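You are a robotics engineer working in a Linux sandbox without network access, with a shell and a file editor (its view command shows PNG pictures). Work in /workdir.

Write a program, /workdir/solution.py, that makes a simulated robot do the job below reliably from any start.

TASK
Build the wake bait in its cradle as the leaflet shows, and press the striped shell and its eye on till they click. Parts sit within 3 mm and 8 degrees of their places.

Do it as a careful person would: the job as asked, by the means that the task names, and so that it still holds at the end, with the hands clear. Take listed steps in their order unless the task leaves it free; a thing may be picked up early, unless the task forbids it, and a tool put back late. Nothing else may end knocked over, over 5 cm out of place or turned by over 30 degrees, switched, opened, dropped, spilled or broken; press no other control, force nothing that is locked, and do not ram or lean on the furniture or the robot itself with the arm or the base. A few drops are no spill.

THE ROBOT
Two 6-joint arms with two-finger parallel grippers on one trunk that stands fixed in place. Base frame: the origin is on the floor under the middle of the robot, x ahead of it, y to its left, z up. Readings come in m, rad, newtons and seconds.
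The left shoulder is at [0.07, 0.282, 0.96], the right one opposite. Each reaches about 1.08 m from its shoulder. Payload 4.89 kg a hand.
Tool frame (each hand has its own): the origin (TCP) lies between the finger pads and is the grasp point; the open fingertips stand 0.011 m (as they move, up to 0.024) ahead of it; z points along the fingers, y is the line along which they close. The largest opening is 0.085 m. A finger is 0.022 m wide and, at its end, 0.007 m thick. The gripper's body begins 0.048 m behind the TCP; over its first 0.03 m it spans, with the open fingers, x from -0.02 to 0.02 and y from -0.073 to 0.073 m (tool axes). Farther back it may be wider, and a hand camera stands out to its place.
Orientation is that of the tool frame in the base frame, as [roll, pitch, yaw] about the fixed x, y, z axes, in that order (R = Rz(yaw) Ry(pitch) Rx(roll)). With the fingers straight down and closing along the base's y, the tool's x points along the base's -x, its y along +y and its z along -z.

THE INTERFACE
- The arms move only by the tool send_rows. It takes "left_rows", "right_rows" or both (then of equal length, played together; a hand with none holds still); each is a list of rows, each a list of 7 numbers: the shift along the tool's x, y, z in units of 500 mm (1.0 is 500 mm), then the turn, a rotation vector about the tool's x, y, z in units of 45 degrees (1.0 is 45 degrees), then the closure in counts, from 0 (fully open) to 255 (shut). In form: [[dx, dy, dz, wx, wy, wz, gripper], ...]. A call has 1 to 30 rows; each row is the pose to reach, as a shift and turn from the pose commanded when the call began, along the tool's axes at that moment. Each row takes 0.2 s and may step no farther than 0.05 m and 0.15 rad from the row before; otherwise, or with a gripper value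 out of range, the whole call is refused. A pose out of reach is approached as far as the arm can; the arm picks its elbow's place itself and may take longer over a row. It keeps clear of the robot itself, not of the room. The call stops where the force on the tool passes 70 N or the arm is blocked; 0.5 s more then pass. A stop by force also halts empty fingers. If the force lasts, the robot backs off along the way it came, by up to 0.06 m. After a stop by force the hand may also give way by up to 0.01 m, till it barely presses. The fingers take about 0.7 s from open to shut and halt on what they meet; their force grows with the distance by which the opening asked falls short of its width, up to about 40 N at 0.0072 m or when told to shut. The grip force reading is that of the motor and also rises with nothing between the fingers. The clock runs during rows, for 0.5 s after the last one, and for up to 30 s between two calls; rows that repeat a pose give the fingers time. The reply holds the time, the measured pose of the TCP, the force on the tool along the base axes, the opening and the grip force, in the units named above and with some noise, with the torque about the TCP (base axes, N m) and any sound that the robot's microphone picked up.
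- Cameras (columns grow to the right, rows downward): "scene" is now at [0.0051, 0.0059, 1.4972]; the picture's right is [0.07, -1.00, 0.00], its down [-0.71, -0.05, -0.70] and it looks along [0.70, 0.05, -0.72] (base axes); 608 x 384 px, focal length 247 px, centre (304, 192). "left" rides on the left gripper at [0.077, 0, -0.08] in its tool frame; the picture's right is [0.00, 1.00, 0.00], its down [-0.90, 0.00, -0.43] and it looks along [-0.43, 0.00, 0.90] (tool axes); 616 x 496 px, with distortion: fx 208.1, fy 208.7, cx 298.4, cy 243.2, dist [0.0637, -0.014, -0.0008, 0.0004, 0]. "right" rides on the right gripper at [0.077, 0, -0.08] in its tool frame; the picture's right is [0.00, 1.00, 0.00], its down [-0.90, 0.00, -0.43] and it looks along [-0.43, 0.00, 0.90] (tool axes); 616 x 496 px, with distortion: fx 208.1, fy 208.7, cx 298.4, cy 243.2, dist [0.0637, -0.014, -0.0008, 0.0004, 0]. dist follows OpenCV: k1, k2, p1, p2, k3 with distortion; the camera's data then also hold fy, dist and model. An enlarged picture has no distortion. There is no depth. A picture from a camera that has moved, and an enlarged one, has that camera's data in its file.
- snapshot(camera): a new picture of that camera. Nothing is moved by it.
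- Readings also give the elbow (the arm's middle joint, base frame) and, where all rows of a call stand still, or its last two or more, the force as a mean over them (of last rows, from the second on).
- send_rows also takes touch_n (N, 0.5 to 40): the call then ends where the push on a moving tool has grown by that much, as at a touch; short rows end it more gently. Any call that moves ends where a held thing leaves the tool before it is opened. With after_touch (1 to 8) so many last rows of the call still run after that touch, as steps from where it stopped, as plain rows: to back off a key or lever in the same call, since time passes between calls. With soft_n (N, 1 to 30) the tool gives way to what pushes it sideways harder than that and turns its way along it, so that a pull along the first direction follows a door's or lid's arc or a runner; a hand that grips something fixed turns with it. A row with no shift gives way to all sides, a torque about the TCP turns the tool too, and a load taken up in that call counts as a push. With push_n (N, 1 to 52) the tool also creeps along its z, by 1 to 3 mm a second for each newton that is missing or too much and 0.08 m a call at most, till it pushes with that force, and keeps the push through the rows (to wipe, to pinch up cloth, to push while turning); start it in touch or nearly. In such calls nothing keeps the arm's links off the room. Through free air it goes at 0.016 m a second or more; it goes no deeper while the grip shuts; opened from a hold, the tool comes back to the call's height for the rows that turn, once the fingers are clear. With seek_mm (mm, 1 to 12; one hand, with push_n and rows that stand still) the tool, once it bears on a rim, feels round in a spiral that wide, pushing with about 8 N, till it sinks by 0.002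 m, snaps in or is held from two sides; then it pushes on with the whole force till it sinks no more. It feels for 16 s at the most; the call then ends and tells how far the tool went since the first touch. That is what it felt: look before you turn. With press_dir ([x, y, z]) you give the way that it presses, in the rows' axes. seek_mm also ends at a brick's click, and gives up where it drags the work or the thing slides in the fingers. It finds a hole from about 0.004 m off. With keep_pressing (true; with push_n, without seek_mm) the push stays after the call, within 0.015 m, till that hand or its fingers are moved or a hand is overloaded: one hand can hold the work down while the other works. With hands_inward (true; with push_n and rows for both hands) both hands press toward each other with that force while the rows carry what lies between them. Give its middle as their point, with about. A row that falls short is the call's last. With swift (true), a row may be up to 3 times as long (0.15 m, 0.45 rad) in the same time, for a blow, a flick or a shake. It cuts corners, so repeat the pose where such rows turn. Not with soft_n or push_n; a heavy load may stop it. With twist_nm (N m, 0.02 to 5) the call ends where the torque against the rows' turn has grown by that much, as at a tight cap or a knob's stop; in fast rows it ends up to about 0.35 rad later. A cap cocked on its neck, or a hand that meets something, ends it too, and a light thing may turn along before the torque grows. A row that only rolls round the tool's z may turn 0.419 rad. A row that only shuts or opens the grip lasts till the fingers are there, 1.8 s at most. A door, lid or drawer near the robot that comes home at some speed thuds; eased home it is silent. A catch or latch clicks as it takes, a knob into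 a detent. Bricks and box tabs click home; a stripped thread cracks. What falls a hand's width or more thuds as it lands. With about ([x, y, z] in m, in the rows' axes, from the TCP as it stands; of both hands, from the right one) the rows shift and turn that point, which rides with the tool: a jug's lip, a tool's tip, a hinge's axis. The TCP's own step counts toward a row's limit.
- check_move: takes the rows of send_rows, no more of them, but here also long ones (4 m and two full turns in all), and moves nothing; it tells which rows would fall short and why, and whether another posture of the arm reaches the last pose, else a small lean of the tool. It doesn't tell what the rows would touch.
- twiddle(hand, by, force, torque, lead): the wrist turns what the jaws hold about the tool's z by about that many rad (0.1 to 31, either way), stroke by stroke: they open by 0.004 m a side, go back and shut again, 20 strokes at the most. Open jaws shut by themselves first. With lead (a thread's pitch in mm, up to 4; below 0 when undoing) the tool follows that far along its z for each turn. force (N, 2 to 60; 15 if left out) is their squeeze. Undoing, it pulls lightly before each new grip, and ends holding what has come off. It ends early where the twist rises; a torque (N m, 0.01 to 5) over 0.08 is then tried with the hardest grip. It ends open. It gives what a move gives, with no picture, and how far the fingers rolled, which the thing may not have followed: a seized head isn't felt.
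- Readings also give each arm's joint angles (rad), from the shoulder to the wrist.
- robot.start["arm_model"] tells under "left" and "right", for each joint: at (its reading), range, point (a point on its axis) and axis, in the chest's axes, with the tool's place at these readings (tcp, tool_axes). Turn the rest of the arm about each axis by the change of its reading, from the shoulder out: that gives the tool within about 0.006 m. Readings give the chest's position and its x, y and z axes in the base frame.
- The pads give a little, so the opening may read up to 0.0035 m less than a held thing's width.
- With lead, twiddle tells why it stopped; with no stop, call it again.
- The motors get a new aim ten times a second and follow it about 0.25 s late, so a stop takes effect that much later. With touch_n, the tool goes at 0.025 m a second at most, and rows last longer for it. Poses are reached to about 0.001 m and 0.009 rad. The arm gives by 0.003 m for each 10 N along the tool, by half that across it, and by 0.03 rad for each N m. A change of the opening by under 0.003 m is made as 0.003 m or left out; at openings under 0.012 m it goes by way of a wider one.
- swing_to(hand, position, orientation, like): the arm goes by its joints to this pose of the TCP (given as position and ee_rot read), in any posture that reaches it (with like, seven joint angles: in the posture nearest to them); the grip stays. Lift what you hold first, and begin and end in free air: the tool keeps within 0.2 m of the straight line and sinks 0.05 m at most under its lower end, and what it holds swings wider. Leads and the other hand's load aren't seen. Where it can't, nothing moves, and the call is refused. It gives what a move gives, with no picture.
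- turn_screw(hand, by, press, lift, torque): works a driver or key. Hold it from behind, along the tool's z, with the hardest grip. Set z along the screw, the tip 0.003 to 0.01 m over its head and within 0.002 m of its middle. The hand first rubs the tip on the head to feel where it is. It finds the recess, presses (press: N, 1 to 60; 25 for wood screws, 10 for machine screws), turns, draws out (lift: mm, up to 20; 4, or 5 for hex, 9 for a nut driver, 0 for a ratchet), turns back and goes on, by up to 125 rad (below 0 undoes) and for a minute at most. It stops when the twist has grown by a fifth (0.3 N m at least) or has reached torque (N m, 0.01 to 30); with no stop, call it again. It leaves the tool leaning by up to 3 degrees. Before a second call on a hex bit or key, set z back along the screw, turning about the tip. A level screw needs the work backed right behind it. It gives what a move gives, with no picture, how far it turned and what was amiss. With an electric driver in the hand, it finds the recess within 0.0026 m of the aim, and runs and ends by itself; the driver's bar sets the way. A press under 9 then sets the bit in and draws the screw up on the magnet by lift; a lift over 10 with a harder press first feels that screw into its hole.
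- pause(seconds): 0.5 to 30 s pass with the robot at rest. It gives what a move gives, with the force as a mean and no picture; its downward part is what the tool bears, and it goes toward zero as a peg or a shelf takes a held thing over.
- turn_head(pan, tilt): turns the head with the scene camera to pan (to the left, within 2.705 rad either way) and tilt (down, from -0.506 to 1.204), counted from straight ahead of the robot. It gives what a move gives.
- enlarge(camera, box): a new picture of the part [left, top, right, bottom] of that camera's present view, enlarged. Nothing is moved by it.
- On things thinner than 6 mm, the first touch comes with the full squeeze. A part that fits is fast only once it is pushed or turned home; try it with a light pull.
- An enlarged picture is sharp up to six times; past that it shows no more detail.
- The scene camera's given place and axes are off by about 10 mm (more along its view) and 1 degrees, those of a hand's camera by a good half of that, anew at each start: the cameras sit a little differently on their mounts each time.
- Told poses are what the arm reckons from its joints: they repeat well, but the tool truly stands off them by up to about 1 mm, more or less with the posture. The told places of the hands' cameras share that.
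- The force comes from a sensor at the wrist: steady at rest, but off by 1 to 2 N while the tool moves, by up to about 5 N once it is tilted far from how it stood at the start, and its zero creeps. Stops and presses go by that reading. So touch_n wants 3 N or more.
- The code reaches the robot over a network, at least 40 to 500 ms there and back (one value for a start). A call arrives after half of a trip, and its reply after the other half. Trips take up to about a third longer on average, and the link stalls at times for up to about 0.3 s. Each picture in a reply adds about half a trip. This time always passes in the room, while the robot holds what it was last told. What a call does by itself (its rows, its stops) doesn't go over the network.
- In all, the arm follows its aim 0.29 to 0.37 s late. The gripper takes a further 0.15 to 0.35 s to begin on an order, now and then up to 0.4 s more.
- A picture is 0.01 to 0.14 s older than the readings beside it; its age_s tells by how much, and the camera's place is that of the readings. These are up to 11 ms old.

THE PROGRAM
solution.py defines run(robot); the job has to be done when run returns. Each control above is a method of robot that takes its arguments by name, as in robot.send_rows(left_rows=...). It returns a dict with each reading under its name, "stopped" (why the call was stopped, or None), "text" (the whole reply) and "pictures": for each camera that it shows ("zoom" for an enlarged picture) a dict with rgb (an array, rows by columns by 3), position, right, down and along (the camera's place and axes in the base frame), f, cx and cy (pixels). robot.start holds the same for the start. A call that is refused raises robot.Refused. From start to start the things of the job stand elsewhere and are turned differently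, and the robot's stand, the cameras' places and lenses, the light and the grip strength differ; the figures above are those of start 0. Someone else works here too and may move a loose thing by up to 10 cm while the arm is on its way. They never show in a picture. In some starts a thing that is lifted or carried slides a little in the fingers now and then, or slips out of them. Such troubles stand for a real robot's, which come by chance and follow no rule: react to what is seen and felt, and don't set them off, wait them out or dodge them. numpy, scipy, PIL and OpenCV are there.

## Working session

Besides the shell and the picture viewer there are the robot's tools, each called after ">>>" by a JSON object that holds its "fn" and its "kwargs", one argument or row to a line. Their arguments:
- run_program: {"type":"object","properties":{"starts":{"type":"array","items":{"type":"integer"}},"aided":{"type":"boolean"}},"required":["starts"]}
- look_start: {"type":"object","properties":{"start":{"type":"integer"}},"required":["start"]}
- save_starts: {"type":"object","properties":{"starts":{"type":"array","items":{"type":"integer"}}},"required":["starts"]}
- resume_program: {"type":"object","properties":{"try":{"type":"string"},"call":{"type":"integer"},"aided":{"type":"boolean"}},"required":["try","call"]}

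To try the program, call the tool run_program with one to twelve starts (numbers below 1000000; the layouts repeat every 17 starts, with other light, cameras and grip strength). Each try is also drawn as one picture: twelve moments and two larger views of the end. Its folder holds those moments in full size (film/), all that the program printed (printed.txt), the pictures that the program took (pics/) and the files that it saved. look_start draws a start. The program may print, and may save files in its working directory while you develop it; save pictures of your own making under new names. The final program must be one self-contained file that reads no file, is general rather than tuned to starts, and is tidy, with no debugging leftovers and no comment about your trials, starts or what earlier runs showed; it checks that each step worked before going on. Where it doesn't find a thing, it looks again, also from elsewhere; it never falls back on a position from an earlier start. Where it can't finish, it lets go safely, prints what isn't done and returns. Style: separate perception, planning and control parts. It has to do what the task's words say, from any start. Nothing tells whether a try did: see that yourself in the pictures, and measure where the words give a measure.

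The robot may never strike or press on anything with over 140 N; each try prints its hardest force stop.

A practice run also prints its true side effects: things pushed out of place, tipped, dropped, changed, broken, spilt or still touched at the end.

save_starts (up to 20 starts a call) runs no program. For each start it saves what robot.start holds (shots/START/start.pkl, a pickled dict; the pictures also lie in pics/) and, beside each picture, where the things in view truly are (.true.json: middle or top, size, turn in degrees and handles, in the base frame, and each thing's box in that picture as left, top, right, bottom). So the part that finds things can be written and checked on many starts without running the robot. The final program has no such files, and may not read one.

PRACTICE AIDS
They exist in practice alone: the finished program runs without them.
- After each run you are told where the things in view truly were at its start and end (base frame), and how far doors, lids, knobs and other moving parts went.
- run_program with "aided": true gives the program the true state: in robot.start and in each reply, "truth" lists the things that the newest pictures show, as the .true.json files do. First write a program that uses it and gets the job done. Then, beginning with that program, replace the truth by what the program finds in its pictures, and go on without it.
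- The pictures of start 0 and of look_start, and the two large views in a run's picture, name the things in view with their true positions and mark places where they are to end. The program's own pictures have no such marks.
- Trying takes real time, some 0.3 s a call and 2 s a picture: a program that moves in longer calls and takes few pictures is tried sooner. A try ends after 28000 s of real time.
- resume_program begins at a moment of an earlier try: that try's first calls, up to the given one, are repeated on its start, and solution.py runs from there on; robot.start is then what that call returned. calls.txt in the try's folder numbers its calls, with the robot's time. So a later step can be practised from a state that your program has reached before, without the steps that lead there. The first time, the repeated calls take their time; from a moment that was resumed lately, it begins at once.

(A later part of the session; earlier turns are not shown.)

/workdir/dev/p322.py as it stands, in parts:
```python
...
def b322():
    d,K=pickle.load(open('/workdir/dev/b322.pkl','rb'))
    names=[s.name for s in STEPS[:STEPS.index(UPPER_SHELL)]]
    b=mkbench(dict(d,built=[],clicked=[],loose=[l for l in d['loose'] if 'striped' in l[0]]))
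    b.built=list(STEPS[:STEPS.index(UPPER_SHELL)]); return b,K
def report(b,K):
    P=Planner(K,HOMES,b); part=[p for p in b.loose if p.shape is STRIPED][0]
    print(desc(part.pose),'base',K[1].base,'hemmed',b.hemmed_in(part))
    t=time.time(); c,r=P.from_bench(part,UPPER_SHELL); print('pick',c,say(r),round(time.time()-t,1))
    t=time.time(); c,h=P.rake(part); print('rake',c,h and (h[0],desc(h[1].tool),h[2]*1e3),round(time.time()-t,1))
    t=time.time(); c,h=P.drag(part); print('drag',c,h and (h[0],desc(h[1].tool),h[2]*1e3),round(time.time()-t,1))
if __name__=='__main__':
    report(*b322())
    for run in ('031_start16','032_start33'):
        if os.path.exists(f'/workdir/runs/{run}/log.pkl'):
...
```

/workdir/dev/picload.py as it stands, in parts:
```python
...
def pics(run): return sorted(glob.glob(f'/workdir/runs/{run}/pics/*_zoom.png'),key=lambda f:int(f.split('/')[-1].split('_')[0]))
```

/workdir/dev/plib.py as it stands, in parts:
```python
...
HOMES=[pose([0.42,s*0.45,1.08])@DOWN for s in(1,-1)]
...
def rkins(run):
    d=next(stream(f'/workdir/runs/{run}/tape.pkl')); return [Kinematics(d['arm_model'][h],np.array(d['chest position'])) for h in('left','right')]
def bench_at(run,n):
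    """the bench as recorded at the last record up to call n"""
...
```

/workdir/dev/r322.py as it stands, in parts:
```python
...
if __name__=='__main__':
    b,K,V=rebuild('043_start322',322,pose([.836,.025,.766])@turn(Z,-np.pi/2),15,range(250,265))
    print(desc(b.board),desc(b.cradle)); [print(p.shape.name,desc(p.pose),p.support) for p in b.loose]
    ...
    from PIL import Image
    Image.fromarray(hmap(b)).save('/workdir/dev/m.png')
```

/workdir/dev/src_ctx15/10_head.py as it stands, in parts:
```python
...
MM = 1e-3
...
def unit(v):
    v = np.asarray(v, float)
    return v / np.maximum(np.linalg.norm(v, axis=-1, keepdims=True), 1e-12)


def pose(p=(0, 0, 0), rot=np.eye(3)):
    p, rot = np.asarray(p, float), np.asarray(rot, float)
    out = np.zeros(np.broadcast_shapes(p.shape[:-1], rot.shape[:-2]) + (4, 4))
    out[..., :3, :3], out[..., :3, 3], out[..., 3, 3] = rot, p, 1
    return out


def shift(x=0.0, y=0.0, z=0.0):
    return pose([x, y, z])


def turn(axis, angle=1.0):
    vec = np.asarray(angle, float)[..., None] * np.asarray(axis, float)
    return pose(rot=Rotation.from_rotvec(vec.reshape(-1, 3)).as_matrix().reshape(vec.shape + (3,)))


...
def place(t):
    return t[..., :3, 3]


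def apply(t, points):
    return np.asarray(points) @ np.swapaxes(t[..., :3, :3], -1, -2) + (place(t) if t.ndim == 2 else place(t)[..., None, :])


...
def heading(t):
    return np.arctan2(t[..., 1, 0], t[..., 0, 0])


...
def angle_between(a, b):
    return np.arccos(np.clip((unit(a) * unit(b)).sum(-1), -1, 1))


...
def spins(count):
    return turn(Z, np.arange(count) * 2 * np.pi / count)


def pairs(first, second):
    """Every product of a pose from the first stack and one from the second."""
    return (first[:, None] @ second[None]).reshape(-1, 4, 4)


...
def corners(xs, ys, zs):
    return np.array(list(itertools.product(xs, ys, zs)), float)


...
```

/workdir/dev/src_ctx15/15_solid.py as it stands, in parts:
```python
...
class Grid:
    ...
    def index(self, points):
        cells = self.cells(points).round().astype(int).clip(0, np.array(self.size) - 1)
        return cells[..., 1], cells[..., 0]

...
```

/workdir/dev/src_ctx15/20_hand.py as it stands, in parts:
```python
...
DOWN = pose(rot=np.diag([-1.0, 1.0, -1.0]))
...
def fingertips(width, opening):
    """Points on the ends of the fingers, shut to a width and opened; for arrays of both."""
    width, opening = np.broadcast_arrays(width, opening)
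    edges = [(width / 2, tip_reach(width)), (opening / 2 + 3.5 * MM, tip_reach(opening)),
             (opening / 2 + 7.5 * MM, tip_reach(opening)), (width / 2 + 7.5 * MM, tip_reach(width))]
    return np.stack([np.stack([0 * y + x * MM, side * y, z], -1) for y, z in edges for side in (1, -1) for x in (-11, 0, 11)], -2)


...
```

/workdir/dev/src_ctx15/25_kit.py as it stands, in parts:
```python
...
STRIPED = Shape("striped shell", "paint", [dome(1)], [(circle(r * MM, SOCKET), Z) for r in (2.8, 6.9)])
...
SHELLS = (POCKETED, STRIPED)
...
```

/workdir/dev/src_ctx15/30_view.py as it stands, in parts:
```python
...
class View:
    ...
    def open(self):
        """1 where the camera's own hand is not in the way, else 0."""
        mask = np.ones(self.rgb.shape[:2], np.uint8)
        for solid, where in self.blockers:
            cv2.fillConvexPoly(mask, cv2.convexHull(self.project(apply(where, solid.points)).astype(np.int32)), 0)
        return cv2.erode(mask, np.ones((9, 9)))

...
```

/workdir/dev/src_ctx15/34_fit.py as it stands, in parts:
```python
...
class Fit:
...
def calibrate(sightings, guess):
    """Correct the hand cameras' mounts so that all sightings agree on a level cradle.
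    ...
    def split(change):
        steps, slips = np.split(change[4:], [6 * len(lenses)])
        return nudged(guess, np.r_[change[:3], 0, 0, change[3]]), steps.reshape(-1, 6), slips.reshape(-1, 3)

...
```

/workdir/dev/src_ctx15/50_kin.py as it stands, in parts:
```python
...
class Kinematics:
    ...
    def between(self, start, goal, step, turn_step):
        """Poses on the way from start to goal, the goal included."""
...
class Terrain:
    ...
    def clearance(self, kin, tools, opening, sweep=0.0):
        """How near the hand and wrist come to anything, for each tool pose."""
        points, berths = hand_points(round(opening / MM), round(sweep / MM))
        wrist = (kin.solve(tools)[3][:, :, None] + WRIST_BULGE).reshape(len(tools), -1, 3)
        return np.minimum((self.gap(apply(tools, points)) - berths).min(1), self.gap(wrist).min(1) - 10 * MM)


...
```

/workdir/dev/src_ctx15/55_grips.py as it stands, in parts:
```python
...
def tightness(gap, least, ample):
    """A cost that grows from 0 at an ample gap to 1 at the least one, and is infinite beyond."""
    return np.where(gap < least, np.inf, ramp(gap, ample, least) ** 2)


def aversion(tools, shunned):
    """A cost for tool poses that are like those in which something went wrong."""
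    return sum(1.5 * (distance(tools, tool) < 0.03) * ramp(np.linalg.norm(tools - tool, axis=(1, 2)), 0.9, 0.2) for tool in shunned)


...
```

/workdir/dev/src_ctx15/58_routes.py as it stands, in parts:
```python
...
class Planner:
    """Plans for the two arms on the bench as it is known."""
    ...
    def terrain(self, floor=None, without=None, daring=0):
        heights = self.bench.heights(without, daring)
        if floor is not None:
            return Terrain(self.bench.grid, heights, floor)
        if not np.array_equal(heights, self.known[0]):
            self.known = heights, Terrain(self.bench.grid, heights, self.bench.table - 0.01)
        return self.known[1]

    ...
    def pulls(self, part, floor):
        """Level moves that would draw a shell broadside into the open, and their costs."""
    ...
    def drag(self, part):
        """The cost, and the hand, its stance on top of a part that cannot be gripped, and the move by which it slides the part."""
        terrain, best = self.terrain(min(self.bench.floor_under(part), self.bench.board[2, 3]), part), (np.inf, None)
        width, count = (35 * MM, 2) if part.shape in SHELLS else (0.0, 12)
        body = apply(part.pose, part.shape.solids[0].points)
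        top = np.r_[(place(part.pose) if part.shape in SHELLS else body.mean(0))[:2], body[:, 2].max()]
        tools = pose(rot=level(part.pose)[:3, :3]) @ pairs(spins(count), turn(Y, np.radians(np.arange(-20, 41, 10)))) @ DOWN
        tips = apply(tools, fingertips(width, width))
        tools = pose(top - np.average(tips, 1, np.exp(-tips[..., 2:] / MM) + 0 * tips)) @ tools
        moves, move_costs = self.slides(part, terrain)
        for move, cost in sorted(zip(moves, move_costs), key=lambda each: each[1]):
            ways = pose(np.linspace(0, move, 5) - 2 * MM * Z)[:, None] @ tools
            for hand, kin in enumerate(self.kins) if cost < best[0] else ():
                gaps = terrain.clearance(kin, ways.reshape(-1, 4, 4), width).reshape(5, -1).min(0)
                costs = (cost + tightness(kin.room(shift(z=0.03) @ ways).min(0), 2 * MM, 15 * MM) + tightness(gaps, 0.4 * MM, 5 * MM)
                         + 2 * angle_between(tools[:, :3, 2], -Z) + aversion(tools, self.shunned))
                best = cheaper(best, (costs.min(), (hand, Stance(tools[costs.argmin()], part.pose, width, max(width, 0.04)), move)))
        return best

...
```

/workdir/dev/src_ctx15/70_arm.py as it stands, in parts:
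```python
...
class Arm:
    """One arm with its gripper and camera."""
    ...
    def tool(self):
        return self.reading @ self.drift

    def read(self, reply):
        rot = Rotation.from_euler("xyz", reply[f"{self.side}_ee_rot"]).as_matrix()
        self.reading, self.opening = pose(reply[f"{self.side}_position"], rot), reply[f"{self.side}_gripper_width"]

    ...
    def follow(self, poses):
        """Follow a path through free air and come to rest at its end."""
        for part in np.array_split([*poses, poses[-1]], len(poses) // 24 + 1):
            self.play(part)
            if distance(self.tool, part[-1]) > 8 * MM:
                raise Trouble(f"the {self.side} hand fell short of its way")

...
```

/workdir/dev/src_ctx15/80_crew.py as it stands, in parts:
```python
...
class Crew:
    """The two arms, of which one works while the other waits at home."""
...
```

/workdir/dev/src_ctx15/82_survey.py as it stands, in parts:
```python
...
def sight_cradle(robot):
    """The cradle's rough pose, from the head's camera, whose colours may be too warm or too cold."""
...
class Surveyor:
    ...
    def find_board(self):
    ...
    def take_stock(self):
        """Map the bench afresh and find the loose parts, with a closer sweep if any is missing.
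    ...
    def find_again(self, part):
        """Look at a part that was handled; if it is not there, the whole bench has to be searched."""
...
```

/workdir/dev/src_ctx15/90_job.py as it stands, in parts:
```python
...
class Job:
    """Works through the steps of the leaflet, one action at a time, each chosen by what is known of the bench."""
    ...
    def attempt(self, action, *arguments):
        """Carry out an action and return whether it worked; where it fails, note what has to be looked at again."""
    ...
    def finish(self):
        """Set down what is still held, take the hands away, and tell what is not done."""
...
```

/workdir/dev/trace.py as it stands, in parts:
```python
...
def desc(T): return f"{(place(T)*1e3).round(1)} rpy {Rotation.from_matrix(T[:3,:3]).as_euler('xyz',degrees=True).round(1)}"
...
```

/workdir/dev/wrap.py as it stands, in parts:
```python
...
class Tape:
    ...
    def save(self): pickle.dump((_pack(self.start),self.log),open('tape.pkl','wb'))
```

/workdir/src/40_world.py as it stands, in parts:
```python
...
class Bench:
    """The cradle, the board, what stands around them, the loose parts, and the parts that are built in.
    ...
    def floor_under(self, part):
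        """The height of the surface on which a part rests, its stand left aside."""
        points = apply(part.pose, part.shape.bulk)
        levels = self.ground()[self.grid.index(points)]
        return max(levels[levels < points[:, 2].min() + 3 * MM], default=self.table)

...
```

```bash
cd /workdir && cat > dev/q322.py <<'E'
exec(open('/workdir/dev/p322.py').read().split("if __name__")[0])
b,K=b322(); b2,K2=bench_at('031_start16',402),rkins('031_start16'); b3=bench_at('032_start33',384)
for n,bb in (('322',b),('16',b2),('33',b3)):
    print(n,[ (y, round(min([x for x in np.arange(1.0,1.19,.001) if bb.fixed[bb.grid.index(np.array([x,y,0]))]>0.9],default=9),3)) for y in (-.25,-.2,-.15,-.1,-.05,0)])
for k in (K[1],K2[1]): print({a:np.round(v,4) for a,v in vars(k).items() if a!='limits'})
report(b,K2); report(b2,K)
from PIL import Image
run='043_start322'; fs=pics(run)
ims=[np.array(Image.open(fs[i]).convert('RGB')) for i in (259,264,263,258)]
Image.fromarray(np.vstack([np.hstack(ims[:2]),np.hstack(ims[2:])])).save('/workdir/dev/m.png')
E
python3 dev/q322.py; cat src/20_hand.py
```

```text
322 [(-0.25, 9), (-0.2, np.float64(1.108)), (-0.15, np.float64(1.116)), (-0.1, np.float64(1.123)), (-0.05, np.float64(1.131)), (0, np.float64(1.141))]
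16 [(-0.25, 9), (-0.2, np.float64(1.108)), (-0.15, np.float64(1.116)), (-0.1, np.float64(1.124)), (-0.05, np.float64(1.131)), (0, np.float64(1.14))]
33 [(-0.25, 9), (-0.2, np.float64(1.109)), (-0.15, np.float64(1.117)), (-0.1, np.float64(1.125)), (-0.05, np.float64(1.132)), (0, np.float64(1.14))]
{'base': array([ 0.06, -0.42,  0.96]), 'upper': np.float64(0.425), 'fore': np.float64(0.392), 'link': np.float64(0.1), 'hand': np.float64(0.2421), 'offset': np.float64(0.134)}
{'base': array([ 0.06, -0.42,  0.96]), 'upper': np.float64(0.425), 'fore': np.float64(0.392), 'link': np.float64(0.0999), 'hand': np.float64(0.2421), 'offset': np.float64(0.134)}
[1033.6 -140.8  749.3] rpy [-0.  -0.3 82.8] base [ 0.06 -0.42  0.96] hemmed True
pick inf NONE 1.7
rake inf None 0.3
drag inf None 2.2
[1032.9 -140.9  748.5] rpy [ 0.  -0.4 82.9] base [ 0.06 -0.42  0.96] hemmed True
pick inf NONE 1.5
rake 1.6988412680457943 (1, '[1067.  -145.2  771.6] rpy [180.  -40.   -7.1]', array([-53.69,   6.7 ,   0.  ])) 0.2
drag inf None 2.1
# ======================================================================================
# Measures of the hand
# ======================================================================================

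FULL_OPENING = 85 * MM
TOUCH = 4       # the least force that the wrist tells for sure, in newtons
DOWN = pose(rot=np.diag([-1.0, 1.0, -1.0]))
SIGHT_LINE = np.linspace((20, 0, -5), (77, 0, -80), 7) * MM     # from between the pads to the camera
WRIST_BULGE = np.vstack([circle(0.06, n=12), circle(0.042, -0.042 * Z, 8), -0.06 * Z])


def tool_turn(yaw, lean=0.0):
    """Fingers down with the camera toward the robot, then leant (above 0 lifts the camera) and yawed."""
    return turn(Z, yaw) @ turn(Y, lean) @ DOWN


def tip_reach(opening):
    """How far the fingertips stand ahead of the tool's origin."""
    return np.sqrt(0.057 ** 2 - (opening / 2 - 0.006) ** 2) - 0.0327


def hand_blocks(opening, swept_to=None):
    """Bounds in millimetres of the blocks that enclose the hand; the pads may sweep to a smaller opening."""
    gap, tip = opening / 2 / MM, tip_reach(opening) / MM
    inner = gap if swept_to is None else swept_to / 2 / MM
    far = max(tip, tip_reach(2 * inner * MM) / MM)
    blocks = [((-20, 20), (-62, 62), (-100, -46)), ((-56, 38), (-38, 38), (-125, -82)),
              ((-40, 40), (-40, 40), (-190, -125)), ((60, 100), (-20, 20), (-120, -80))]
    for s in (1, -1):
        blocks += [((-11, 11), (s * inner, s * (gap + 7.5)), (tip - 38, far)),
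                   ((-7, 7), (s * (gap + 7), s * (gap + 13.5)), (tip - 38, tip - 6)),
                   ((-15, 15), (s * gap, s * (gap + 31)), (tip - 56, tip - 39)),
                   ((-20, 20), (s * gap, s * min(73, gap + 48)), (-80, tip - 56))]
    return blocks


def hand_solids(tool, opening):
    """The fingers and the palm as bodies that block a view; a narrow slit between the pads shows nothing of use."""
    return [(box(*bounds), tool) for bounds in hand_blocks(opening, opening * (opening > 4 * MM)) if bounds[2][1] > -80]


@functools.lru_cache(maxsize=None)
def hand_points(opening_mm, sweep_mm=0):
    """Points all over the hand, and the berth that each needs because of their spacing."""
    points, berths = [], []
    for bounds in hand_blocks(opening_mm * MM, (opening_mm - sweep_mm) * MM):
        spacing, berth = (4, 0) if bounds[2][1] > -10 else (13, 5)
        lattice = corners(*(np.linspace(low, high, int(np.ceil(abs(high - low) / spacing)) + 1) for low, high in bounds))
        points.append(lattice[np.any([np.isin(lattice[:, i], bounds[i]) for i in range(3)], 0)])
        berths += [berth] * len(points[-1])
    return np.vstack(points) * MM, np.array(berths) * MM


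def fingertips(width, opening):
    """Points on the ends of the fingers, shut to a width and opened; for arrays of both."""
    width, opening = np.broadcast_arrays(width, opening)
    edges = [(width / 2, tip_reach(width)), (opening / 2 + 3.5 * MM, tip_reach(opening)),
             (opening / 2 + 7.5 * MM, tip_reach(opening)), (width / 2 + 7.5 * MM, tip_reach(width))]
    return np.stack([np.stack([0 * y + x * MM, side * y, z], -1) for y, z in edges for side in (1, -1) for x in (-11, 0, 11)], -2)


def behind_finger(across, ahead):
    """Whether a finger hides points from the camera; they are given from the middle of its tip, along the tool's x and z."""
    return across < 11 * MM - 0.63 * ahead


def hand_hulls(width, opening):
    """Lower and upper corners of four boxes that hold the hand: pads, body, wrist and camera."""
    tip, half = tip_reach(width) / MM, opening / 2 / MM + 13.5
    return MM * np.array([[(-11, -half, tip - 39), (11, half, tip)], [(-20, -73, -100), (20, 73, tip - 39)],
                          [(-56, -40, -190), (40, 40, -82)], [(60, -20, -120), (100, 20, -80)]])

Traceback (most recent call last):
  File "/workdir/dev/q322.py", line 8, in <module>
    run='043_start322'; fs=pics(run)
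                           ^^^^
NameError: name 'pics' is not defined. Did you mean: 'spins'?
```

View /workdir/dev/m.png

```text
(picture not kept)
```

```bash
cd /workdir && cat > dev/q322.py <<'E'
exec(open('/workdir/dev/p322.py').read().split("if __name__")[0])
b,K=b322(); b2=bench_at('031_start16',402)
for n,bb in (('322',b),('16',b2)):
    self=Planner(K,HOMES,bb); part=[p for p in bb.loose if p.shape is STRIPED][0]
    floor, bulk = bb.floor_under(part), apply(part.pose, part.shape.bulk)
    print(n,'floor',floor,'board',desc(bb.board),'low',bulk[:,2].min())
    width, height = 0.07, 3 * MM
    with_part, without_part = self.terrain(floor), self.terrain(floor, part)
    leans = pairs(turn(Y, np.radians(np.arange(0, 56, 5))), spins(2) @ DOWN); kin=K[1]
    for move,cost in zip(*self.pulls(part,floor)):
        ahead = unit(move); nearing = ahead @ unit((kin.base - place(part.pose)) * [1, 1, 0])
        if nearing<.6 or np.linalg.norm(move)<.045: continue
        tools = turn(Z, np.arctan2(move[1], move[0])) @ leans
        tips = apply(tools, fingertips(width, width))
        rear = place(part.pose) + ahead * ((bulk - place(part.pose)) @ ahead).min()
        spots = rear - np.outer((tips @ ahead).max(1), ahead)
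        tools = pose(np.c_[spots[:, :2], floor + height - tips[..., 2].min(1)]) @ tools
        tools = pairs(pose(np.outer(np.arange(4, 30, 3) * -MM, ahead)), tools)
        room=kin.room(shift(z=0.03) @ tools); ok=room>2*MM
        gaps=with_part.clearance(kin,tools[ok],width) if ok.any() else np.zeros(1)
        print(move*1e3,round(cost,2),'reach',ok.sum(),'best gap',gaps.max()*1e3,(gaps>3*MM).sum())
        if abs(ahead@part.pose[:3,0])<.01:
            for T,r,g in zip(tools[ok],room[ok],gaps):
                if g>1*MM: print('    ',desc(T),round(r*1e3,1),round(g*1e3,1), round(1e3*without_part.clearance(kin, pose(np.linspace(0, move + ahead * g, 6)) @ T, width).min(),1))
E
python3 dev/q322.py
```

```text
322 floor 0.7501236 board [895.5  26.2 750.1] rpy [ 0.  0. -0.] low 0.748855963008123
[-46.29  18.91   0.  ] 1.04 reach 0 best gap 0.0 0
[-49.6    6.29   0.  ] 0.0 reach 50 best gap 2.0760550302494587 0
     [1064.8 -144.7  772.7] rpy [180.  -40.   -7.2] 4.5 2.1 15.5
     [1064.8 -144.7  772.7] rpy [180.   40.  172.8] 4.5 2.1 1.4
[-49.54  -6.76   0.  ] 1.73 reach 24 best gap -2.764312990126907 0
[-46.1  -19.36   0.  ] inf reach 8 best gap -10.0 0
[-39.52 -30.63   0.  ] inf reach 0 best gap 0.0 0
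[-30.25 -39.81   0.  ] inf reach 0 best gap 0.0 0
[-18.91 -46.29   0.  ] inf reach 0 best gap 0.0 0
16 floor 0.74898696 board [895.  26. 749.] rpy [   0.     0.  -179.9] low 0.7479011059292094
[-39.87  30.17   0.  ] 2.0 reach 0 best gap 0.0 0
[-46.32  18.82   0.  ] 1.04 reach 0 best gap 0.0 0
[-49.61   6.19   0.  ] 0.0 reach 52 best gap 4.102937464627335 2
     [1064.  -144.8  771.6] rpy [180.  -40.   -7.1] 5.3 2.1 15.5
     [1064.  -144.8  771.6] rpy [180.   40.  172.9] 5.3 2.1 -0.4
     [1067.  -145.2  771.6] rpy [180.  -40.   -7.1] 2.5 4.1 15.5
     [1067.  -145.2  771.6] rpy [180.   40.  172.9] 2.5 4.1 -0.1
[-49.53  -6.86   0.  ] 1.73 reach 25 best gap -2.7652735962342323 0
[-46.06 -19.44   0.  ] inf reach 10 best gap -10.0 0
[-39.46 -30.7    0.  ] inf reach 0 best gap 0.0 0
[-30.17 -39.87   0.  ] inf reach 0 best gap 0.0 0
[-18.82 -46.32   0.  ] inf reach 0 best gap 0.0 0
```

```bash
cd /workdir && cat > dev/q322.py <<'E'
exec(open('/workdir/dev/p322.py').read().split("if __name__")[0])
bb,K=b322()
self=Planner(K,HOMES,bb); part=[p for p in bb.loose if p.shape is STRIPED][0]
floor, bulk = bb.floor_under(part), apply(part.pose, part.shape.bulk)
print('top',(bulk[:,2].max()-floor)*1e3)
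with_part, without_part = self.terrain(floor), self.terrain(floor, part); kin=K[1]
move=np.array([-49.6,6.29,0])*MM; ahead=unit(move)
for width in (0.05,0.07):
  for height in np.array([3,5,7,9,11])*MM:
    out=[]
    for lean in range(30,66,5):
        tools = turn(Z, np.arctan2(move[1], move[0])) @ pairs(turn(Y, np.radians([lean])), spins(2) @ DOWN)
        tips = apply(tools, fingertips(width, width))
        rear = place(part.pose) + ahead * ((bulk - place(part.pose)) @ ahead).min()
        spots = rear - np.outer((tips @ ahead).max(1), ahead)
        tools = pose(np.c_[spots[:, :2], floor + height - tips[..., 2].min(1)]) @ tools
        offs=np.arange(-14, 40, 1); tools = pairs(pose(np.outer(offs * -MM, ahead)), tools)
        room=kin.room(shift(z=0.03) @ tools); gaps=with_part.clearance(kin,tools,width)
        ok=(gaps>3*MM)&np.array([without_part.clearance(kin, pose(np.linspace(0, move + ahead * g, 6)) @ T, width).min()>2*MM for T,g in zip(tools,gaps)])
        out.append('%d: %s'%(lean,'%5.1f@%d'%(room[ok].max()*1e3,offs[np.flatnonzero(ok)[room[ok].argmax()]//2]) if ok.any() else '   --   '))
    print(width,height*1e3,' | '.join(out))
E
python3 dev/q322.py; cat dev/build.py; sed -n 75,122p src/70_arm.py
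```

```text
top 16.614973035665727
0.05 3.0 30: -17.8@7 | 35:  -5.1@8 | 40:   5.5@9 | 45:    --    | 50:    --    | 55:    --    | 60:    --    | 65:    --   
0.05 5.0 30: -17.0@6 | 35:  -3.2@6 | 40:   7.4@7 | 45:    --    | 50:    --    | 55:    --    | 60:    --    | 65:    --   
0.05 7.0 30: -16.1@5 | 35:  -2.3@5 | 40:   8.4@6 | 45:  14.1@7 | 50:    --    | 55:    --    | 60:    --    | 65:    --   
0.05 9.000000000000002 30: -14.3@3 | 35:  -0.5@3 | 40:  10.3@4 | 45:  14.2@5 | 50:    --    | 55:    --    | 60:    --    | 65:    --   
0.05 11.0 30: -13.4@2 | 35:   0.5@2 | 40:  12.2@2 | 45:  14.2@2 | 50:    --    | 55:    --    | 60:    --    | 65:    --   
0.07 3.0 30: -20.0@7 | 35:  -7.6@8 | 40:   2.7@9 | 45:    --    | 50:    --    | 55:    --    | 60:    --    | 65:    --   
0.07 5.0 30: -18.1@5 | 35:  -5.7@6 | 40:   4.6@7 | 45:    --    | 50:    --    | 55:    --    | 60:    --    | 65:    --   
0.07 7.0 30: -17.2@4 | 35:  -4.8@5 | 40:   5.5@6 | 45:    --    | 50:    --    | 55:    --    | 60:    --    | 65:    --   
0.07 9.000000000000002 30: -16.3@3 | 35:  -2.9@3 | 40:   7.4@4 | 45:    --    | 50:    --    | 55:    --    | 60:    --    | 65:    --   
0.07 11.0 30: -15.5@2 | 35:  -2.0@2 | 40:   9.3@2 | 45:  14.1@3 | 50:    --    | 55:    --    | 60:    --    | 65:    --   
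import sys,glob
src=''.join(open(f).read() for f in sorted(glob.glob('/workdir/src/*.py')))
extra=''.join('\n\n'+open(f).read() for f in sys.argv[1:])
open('/workdir/solution.py','w').write(src.rstrip('\n')+'\n'+extra)

    @contextlib.contextmanager
    def dipping(self, extra=0.0):
        """Whatever happens meanwhile, the hand afterwards rises straight to its present height, or by some extra more."""
        height = self.tool[2, 3] + extra
        try:
            yield
        finally:
            self.rise_to(height)

    def line_up(self, goal, points):
        """Bring some points of the tool's frame over their places, more finely than the grain of the arm's aims."""
        def miss(tools):
            offsets = apply(tools, points) - apply(goal, points)
            offsets[..., 2] -= offsets[..., 2].mean(-1, keepdims=True)
            return np.hypot(np.sqrt((offsets ** 2).sum(-1).mean(-1)), 0.015 * np.linalg.norm(rotvec(tools @ inv(goal)), axis=-1))

        for _ in range(4):
            turns = np.round(rotvec(goal @ inv(self.tool)) / self.TURN_GRAIN) + corners(*[range(-2, 3)] * 3)
            rot = (turn(turns * self.TURN_GRAIN) @ self.tool)[:, :3, :3]
            way = apply(goal, points).mean(0) - rot @ points.mean(0) - place(self.tool)
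            options = pose(place(self.tool) + np.round(way / self.SHIFT_GRAIN) * self.SHIFT_GRAIN, rot)
            if miss(self.tool) < miss(options).min() + 0.1 * MM and distance(self.tool, goal) < 2 * MM:
                return
            self.play([options[miss(options).argmin()]] * 2)

    def feel(self, goal, step, newtons=TOUCH):
        """Go straight toward a pose until the tool touches something; returns whether it did."""
        poses = [*self.kin.between(self.tool, goal, step, 0.05), goal]
        return any(self.play(part, touch_n=newtons) for part in np.array_split(poses, len(poses) // 31 + 1))

    def lower(self, depth, step):
        return self.feel(shift(z=-depth) @ self.tool, step)

    def push(self, newtons):
        self.play([self.tool] * 6, push_n=newtons)

    def wipe(self, move, newtons):
        """Make a level move while pressing down."""
        way = self.kin.between(self.tool, pose(move) @ self.tool, 5 * MM, 0.1)
        self.play([self.tool, *way, way[-1]], push_n=newtons, press_dir=(-self.reading[2, :3]).tolist())

    def jaws(self, opening):
        closure = int(np.clip(round(255 * (1 - opening / FULL_OPENING)), 0, 255))
        if closure != self.closure:
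            self.closure = closure
            self.play([self.tool] * 2)
```

```bash
cd /workdir && python3 - <<'E'
p='src/58_routes.py'
s=open(p).read()
def sub(old,new):
    global s
    assert s.count(old)==1,old
    s=s.replace(old,new)
sub("""        width, height = 0.07, 3 * MM
""","""        width, (backs, _, heights) = 0.05, corners(np.arange(3, 30, 2), (0,), (3, 7)).T * MM
""")
sub("""            tools = pose(np.c_[spots[:, :2], floor + height - tips[..., 2].min(1)]) @ tools
            tools = pairs(pose(np.outer(np.arange(4, 30, 3) * -MM, ahead)), tools)
            costs = (cost + 1 - nearing + tightness(kin.room(shift(z=0.03) @ tools), 2 * MM, 15 * MM)
                     + angle_between(tools[:, :3, 2], -Z) + aversion(tools, self.shunned))
""","""            tools = pose(np.c_[spots[:, :2], floor - tips[..., 2].min(1)]) @ tools
            tools = pairs(pose(np.outer(heights, Z) - np.outer(backs, ahead)), tools)
            costs = (cost + 1 - nearing + tightness(kin.room(shift(z=0.03) @ tools), 2 * MM, 15 * MM)
                     + angle_between(tools[:, :3, 2], -Z) + 50 * np.repeat(heights, len(leans)) + aversion(tools, self.shunned))
""")
sub("(35 * MM, 2) if part.shape in SHELLS","(35 * MM, 4) if part.shape in SHELLS")
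open(p,'w').write(s)
E
grep -n "^def pairs" -A4 src/10_head.py; grep -n "^def corners" -A4 src/*.py; nproc; cat > dev/q322.py <<'E'
exec(open('/workdir/dev/p322.py').read().split("if __name__")[0])
for dx in (-.03,-.015,0,.005,.01,.015,.02,.03,.04,.05):
    b,K=b322(); b.loose[0].pose=shift(dx)@b.loose[0].pose; report(b,K)
E
python3 dev/q322.py
```

```text
128:def pairs(first, second):
129-    """Every product of a pose from the first stack and one from the second."""
130-    return (first[:, None] @ second[None]).reshape(-1, 4, 4)
131-
132-
src/10_head.py:137:def corners(xs, ys, zs):
src/10_head.py-138-    return np.array(list(itertools.product(xs, ys, zs)), float)
src/10_head.py-139-
src/10_head.py-140-
src/10_head.py-141-def rectangle(half_length, half_width):
2
[1003.6 -140.8  749.3] rpy [-0.  -0.3 82.8] base [ 0.06 -0.42  0.96] hemmed True
pick inf NONE 1.8
rake 1.1374350958931503 (1, '[1043.7 -145.9  776.7] rpy [180.   35.  172.8]', array([-58.94,   7.47,   0.  ])) 0.4
drag 2.8442015876330697 (1, '[1005.8 -141.1  792.2] rpy [180.  -20.   -7.2]', array([-67.59, -18.2 ,   0.  ])) 1.9
[1018.6 -140.8  749.3] rpy [-0.  -0.3 82.8] base [ 0.06 -0.42  0.96] hemmed True
pick inf NONE 1.5
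rake 0.930780609641224 (1, '[1052.7 -145.1  776.3] rpy [180.   40.  172.8]', array([-54.95,   6.97,   0.  ])) 0.3
drag 2.925730665991892 (1, '[1016.6 -140.5  792.3] rpy [180.  -30.   -7.2]', array([-96.62,  25.77,   0.  ])) 1.8
[1033.6 -140.8  749.3] rpy [-0.  -0.3 82.8] base [ 0.06 -0.42  0.96] hemmed True
pick inf NONE 1.7
rake 1.2211459932837332 (1, '[1059.8 -144.1  779.8] rpy [180.  -45.   -7.2]', array([-52.99,   6.72,   0.  ])) 0.3
drag 3.4814345988135167 (1, '[1031.6 -140.5  792.3] rpy [180.  -30.   -7.2]', array([-100.  ,   -0.12,    0.  ])) 2.1
[1038.6 -140.8  749.3] rpy [-0.  -0.3 82.8] base [ 0.06 -0.42  0.96] hemmed True
pick inf NONE 1.6
rake 1.2700594590561638 (1, '[1064.8 -144.1  779.8] rpy [180.  -45.   -7.2]', array([-52.97,   6.72,   0.  ])) 0.3
drag 3.459620754829031 (1, '[1036.6 -140.5  792.3] rpy [180.  -30.   -7.2]', array([-100.  ,   -0.12,    0.  ])) 1.9
[1043.6 -140.8  749.3] rpy [-0.  -0.3 82.8] base [ 0.06 -0.42  0.96] hemmed True
pick inf NONE 1.4
rake 1.575059497373092 (1, '[1069.8 -144.1  779.8] rpy [180.  -45.   -7.2]', array([-52.96,   6.71,   0.  ])) 0.2
drag 3.7939149449213168 (1, '[1037.2 -140.   791.5] rpy [180.  -40.   -7.2]', array([-100.  ,   -0.12,    0.  ])) 2.0
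[1048.6 -140.8  749.3] rpy [-0.  -0.3 82.8] base [ 0.06 -0.42  0.96] hemmed True
pick inf NONE 1.8
rake 2.149786221818003 (1, '[1074.8 -144.1  779.8] rpy [180.  -45.   -7.2]', array([-52.95,   6.71,   0.  ])) 0.2
drag 4.094105948412565 (1, '[1042.2 -140.   791.5] rpy [180.  -40.   -7.2]', array([-96.56, -26.  ,   0.  ])) 1.9
[1053.6 -140.8  749.3] rpy [-0.  -0.3 82.8] base [ 0.06 -0.42  0.96] hemmed True
pick inf NONE 1.4
rake inf None 0.2
drag 4.3822696869781925 (1, '[1047.2 -140.   791.5] rpy [180.  -40.   -7.2]', array([-130.36,  -35.1 ,    0.  ])) 1.8
[1063.6 -140.8  749.3] rpy [-0.  -0.3 82.8] base [ 0.06 -0.42  0.96] hemmed True
pick inf NONE 1.6
rake inf None 0.2
drag 4.078202432988867 (1, '[1057.2 -140.   791.5] rpy [180.  -40.   -7.2]', array([-130.36,  -35.1 ,    0.  ])) 1.7
[1073.6 -140.8  749.3] rpy [-0.  -0.3 82.8] base [ 0.06 -0.42  0.96] hemmed True
pick inf NONE 1.4
rake inf None 0.1
drag inf None 1.4
[1083.6 -140.8  749.3] rpy [-0.  -0.3 82.8] base [ 0.06 -0.42  0.96] hemmed True
pick inf NONE 1.4
rake inf None 0.2
drag inf None 1.5
```

```bash
cd /workdir && python3 - <<'E'
p='src/58_routes.py'
s=open(p).read()
def sub(old,new):
    global s
    assert s.count(old)==1,old
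    s=s.replace(old,new)
sub("""            costs = (cost + 1 - nearing + tightness(kin.room(shift(z=0.03) @ tools), 2 * MM, 15 * MM)
                     + angle_between(tools[:, :3, 2], -Z) + 50 * np.repeat(heights, len(leans)) + aversion(tools, self.shunned))
""","""            camera_low = (-tools[:, 2, 0]).clip(0)
            costs = (cost + 1 - nearing + tightness(kin.room(shift(z=0.03) @ tools), 2 * MM, 15 * MM) + 2 * camera_low ** 2
                     + angle_between(tools[:, :3, 2], -Z) + 50 * np.repeat(heights, len(leans)) + aversion(tools, self.shunned))
""")
open(p,'w').write(s)
E
cat > dev/tshove.py <<'E'
def run(robot):
    arms = [Arm(robot, side) for side in ("left", "right")]
    for arm in arms:
        arm.follow(arm.kin.between(arm.tool, arm.home, 0.035, 0.1))
    job = Job(Crew(arms, Bench(sight_cradle(robot))))
    job.surveyor.calibrate(); job.surveyor.find_board(); job.surveyor.take_stock()
    part = [p for p in job.bench.loose if p.shape is STRIPED][0]
    say = lambda at: (place(at).round(4), np.degrees(heading(at)).round(1))
    print("before", say(part.pose))
    kind = KIND
    cost, how = getattr(job.planner, kind)(part)
    print(kind, cost, how[0], say(how[1].tool), np.degrees(angle_between(how[1].tool[:3, 2], -Z)), how[2])
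    job.attempt(getattr(job.fitter, kind), arms[how[0]], part, *how[1:])
    print("planned", say(part.pose))
    job.surveyor.find_again(part)
    part = [p for p in job.bench.loose if p.shape is STRIPED][0]
    print("after", say(part.pose), part.support)
    job.finish()
E
(echo 'KIND = "drag"'; cat dev/tshove.py) > dev/tdrag.py; python3 dev/build.py dev/tdrag.py; sed -i 's/for dx in .*:/for dx in (-.04,-.03,-.015,0,.015):/' dev/q322.py; python3 dev/q322.py | grep -v "^drag\|^pick"
```

```text
[ 993.6 -140.8  749.3] rpy [-0.  -0.3 82.8] base [ 0.06 -0.42  0.96] hemmed True
rake 1.3756551849692236 (1, '[1031.8 -145.6  776.8] rpy [180.  -30.   -7.2]', array([-37.82,   4.8 ,   0.  ])) 0.3
[1003.6 -140.8  749.3] rpy [-0.  -0.3 82.8] base [ 0.06 -0.42  0.96] hemmed True
rake 1.1374350958931503 (1, '[1043.7 -145.9  776.7] rpy [180.  -35.   -7.2]', array([-58.94,   7.47,   0.  ])) 0.3
[1018.6 -140.8  749.3] rpy [-0.  -0.3 82.8] base [ 0.06 -0.42  0.96] hemmed True
rake 0.930780609641224 (1, '[1052.7 -145.1  776.3] rpy [180.  -40.   -7.2]', array([-54.95,   6.97,   0.  ])) 0.3
[1033.6 -140.8  749.3] rpy [-0.  -0.3 82.8] base [ 0.06 -0.42  0.96] hemmed True
rake 1.2211459932837332 (1, '[1059.8 -144.1  779.8] rpy [180.  -45.   -7.2]', array([-52.99,   6.72,   0.  ])) 0.2
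[1048.6 -140.8  749.3] rpy [-0.  -0.3 82.8] base [ 0.06 -0.42  0.96] hemmed True
rake 2.149786221818003 (1, '[1074.8 -144.1  779.8] rpy [180.  -45.   -7.2]', array([-52.95,   6.71,   0.  ])) 0.2
```

>>> {"fn": "run_program", "kwargs": {
  "starts": [322,16],
  "aided": true
}}

```text
start 322: the program ran to its end; ended at 445 s after 169 calls; force stops 0; side effects: none; picture: runs/045_start322/film.png
truly, at the start (base frame, m): lure cradle middle [0.836, 0.025, 0.764], turned -90.0 degrees; pocketed lure shell middle [0.991, 0.155, 0.758], turned -88.0 degrees; ballast slug middle [0.753, 0.237, 0.758], turned -172.0 degrees; rattle ball middle [0.771, 0.205, 0.767], turned -90.0 degrees; ballast slug middle [0.756, 0.08, 0.758], turned 141.0 degrees; rattle ball middle [0.821, 0.205, 0.767], turned -90.0 degrees; ballast slug middle [0.753, -0.001, 0.758], turned -65.0 degrees; rattle ball middle [0.871, 0.205, 0.767], turned -90.0 degrees; hook hanger middle [0.945, -0.221, 0.758], turned -27.0 degrees; hook hanger middle [0.934, -0.099, 0.758], turned -125.0 degrees; hook hanger middle [0.8, -0.122, 0.758], turned 36.0 degrees; hook hanger middle [0.894, -0.222, 0.762], turned 39.0 degrees; diving lip middle [0.83, -0.22, 0.768], turned -90.0 degrees; striped lure shell middle [1.033, -0.142, 0.758], turned 83.0 degrees; lure eye middle [0.855, -0.183, 0.756], turned -50.0 degrees; folded teal t-shirt middle [0.882, -0.402, 0.792], turned -90.0 degrees
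truly, at the end (base frame, m): lure cradle middle [0.836, 0.025, 0.764], turned -90.0 degrees; pocketed lure shell middle [0.991, 0.155, 0.758], turned -88.0 degrees; ballast slug middle [0.753, 0.237, 0.758], turned -173.0 degrees; rattle ball middle [0.771, 0.205, 0.767], turned -90.0 degrees; ballast slug middle [0.756, 0.08, 0.758], turned 141.0 degrees; rattle ball middle [0.821, 0.205, 0.767], turned -90.0 degrees; ballast slug middle [0.753, -0.001, 0.758], turned -65.0 degrees; rattle ball middle [0.871, 0.205, 0.767], turned -90.0 degrees; hook hanger middle [0.915, -0.229, 0.758], turned -111.0 degrees; hook hanger middle [0.934, -0.099, 0.758], turned -125.0 degrees; hook hanger middle [0.8, -0.122, 0.758], turned 36.0 degrees; hook hanger middle [0.894, -0.222, 0.762], turned 39.0 degrees; diving lip middle [0.83, -0.22, 0.768], turned -90.0 degrees; striped lure shell middle [0.952, -0.189, 0.758], turned 87.0 degrees; lure eye middle [0.855, -0.183, 0.756], turned -50.0 degrees
before (array([ 1.0339, -0.1416,  0.7499]), np.float64(82.7))
drag 4.327675385141654 1 (array([ 1.0318, -0.1413,  0.7929]), np.float64(-7.3)) 29.999999999999993 [-0.08657998 -0.05003905  0.        ]
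planned (array([ 0.9458, -0.1913,  0.7501]), np.float64(82.6))
after (array([ 0.9515, -0.1845,  0.7501]), np.float64(86.2)) 0.6135667879273549
Not done: pocketed shell, nose hanger, front belly hanger, rear belly hanger, tail hanger, front slug, middle slug, rear slug, middle ball, front ball, rear ball, diving lip, striped shell, eye.

start 16: the program ran to its end; ended at 475 s after 199 calls; force stops 0; side effects: none; picture: runs/045_start16/film.png
truly, at the start (base frame, m): lure cradle middle [0.836, 0.025, 0.764], turned -90.0 degrees; pocketed lure shell middle [0.991, 0.155, 0.758], turned -88.0 degrees; ballast slug middle [0.753, 0.237, 0.758], turned -172.0 degrees; rattle ball middle [0.771, 0.205, 0.767], turned -90.0 degrees; ballast slug middle [0.756, 0.08, 0.758], turned 141.0 degrees; rattle ball middle [0.821, 0.205, 0.767], turned -90.0 degrees; ballast slug middle [0.753, -0.001, 0.758], turned -65.0 degrees; rattle ball middle [0.871, 0.205, 0.767], turned -90.0 degrees; hook hanger middle [0.945, -0.221, 0.758], turned -27.0 degrees; hook hanger middle [0.8, -0.122, 0.758], turned 36.0 degrees; hook hanger middle [0.894, -0.221, 0.762], turned 39.0 degrees; diving lip middle [0.83, -0.22, 0.768], turned -90.0 degrees; striped lure shell middle [1.033, -0.142, 0.758], turned 83.0 degrees; lure eye middle [0.855, -0.183, 0.756], turned -50.0 degrees; folded teal t-shirt middle [0.882, -0.402, 0.792], turned -90.0 degrees; folded teal t-shirt middle [0.887, -0.407, 0.771], turned -89.0 degrees
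truly, at the end (base frame, m): lure cradle middle [0.836, 0.025, 0.764], turned -90.0 degrees; pocketed lure shell middle [0.991, 0.155, 0.758], turned -88.0 degrees; ballast slug middle [0.753, 0.237, 0.758], turned -172.0 degrees; rattle ball middle [0.771, 0.205, 0.767], turned -90.0 degrees; ballast slug middle [0.756, 0.08, 0.758], turned 141.0 degrees; rattle ball middle [0.821, 0.205, 0.767], turned -90.0 degrees; ballast slug middle [0.753, -0.001, 0.758], turned -65.0 degrees; rattle ball middle [0.871, 0.205, 0.767], turned -90.0 degrees; hook hanger middle [0.917, -0.228, 0.758], turned -98.0 degrees; hook hanger middle [0.934, -0.098, 0.758], turned -125.0 degrees; hook hanger middle [0.8, -0.122, 0.758], turned 36.0 degrees; hook hanger middle [0.894, -0.221, 0.762], turned 39.0 degrees; diving lip middle [0.83, -0.22, 0.768], turned -90.0 degrees; striped lure shell middle [0.953, -0.189, 0.758], turned 83.0 degrees; lure eye middle [0.855, -0.183, 0.756], turned -50.0 degrees
before (array([ 1.0329, -0.1409,  0.7487]), np.float64(82.8))
drag 4.201688919359196 1 (array([ 1.0309, -0.1407,  0.7916]), np.float64(-7.2)) 29.999999999999993 [-0.08650688 -0.05016532  0.        ]
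planned (array([ 0.9452, -0.1915,  0.7489]), np.float64(82.7))
after (array([ 0.9519, -0.188 ,  0.748 ]), np.float64(83.5)) 0.8874143795296212
Not done: pocketed shell, nose hanger, front belly hanger, rear belly hanger, tail hanger, front slug, middle slug, rear slug, middle ball, front ball, rear ball, diving lip, striped shell, eye.
```

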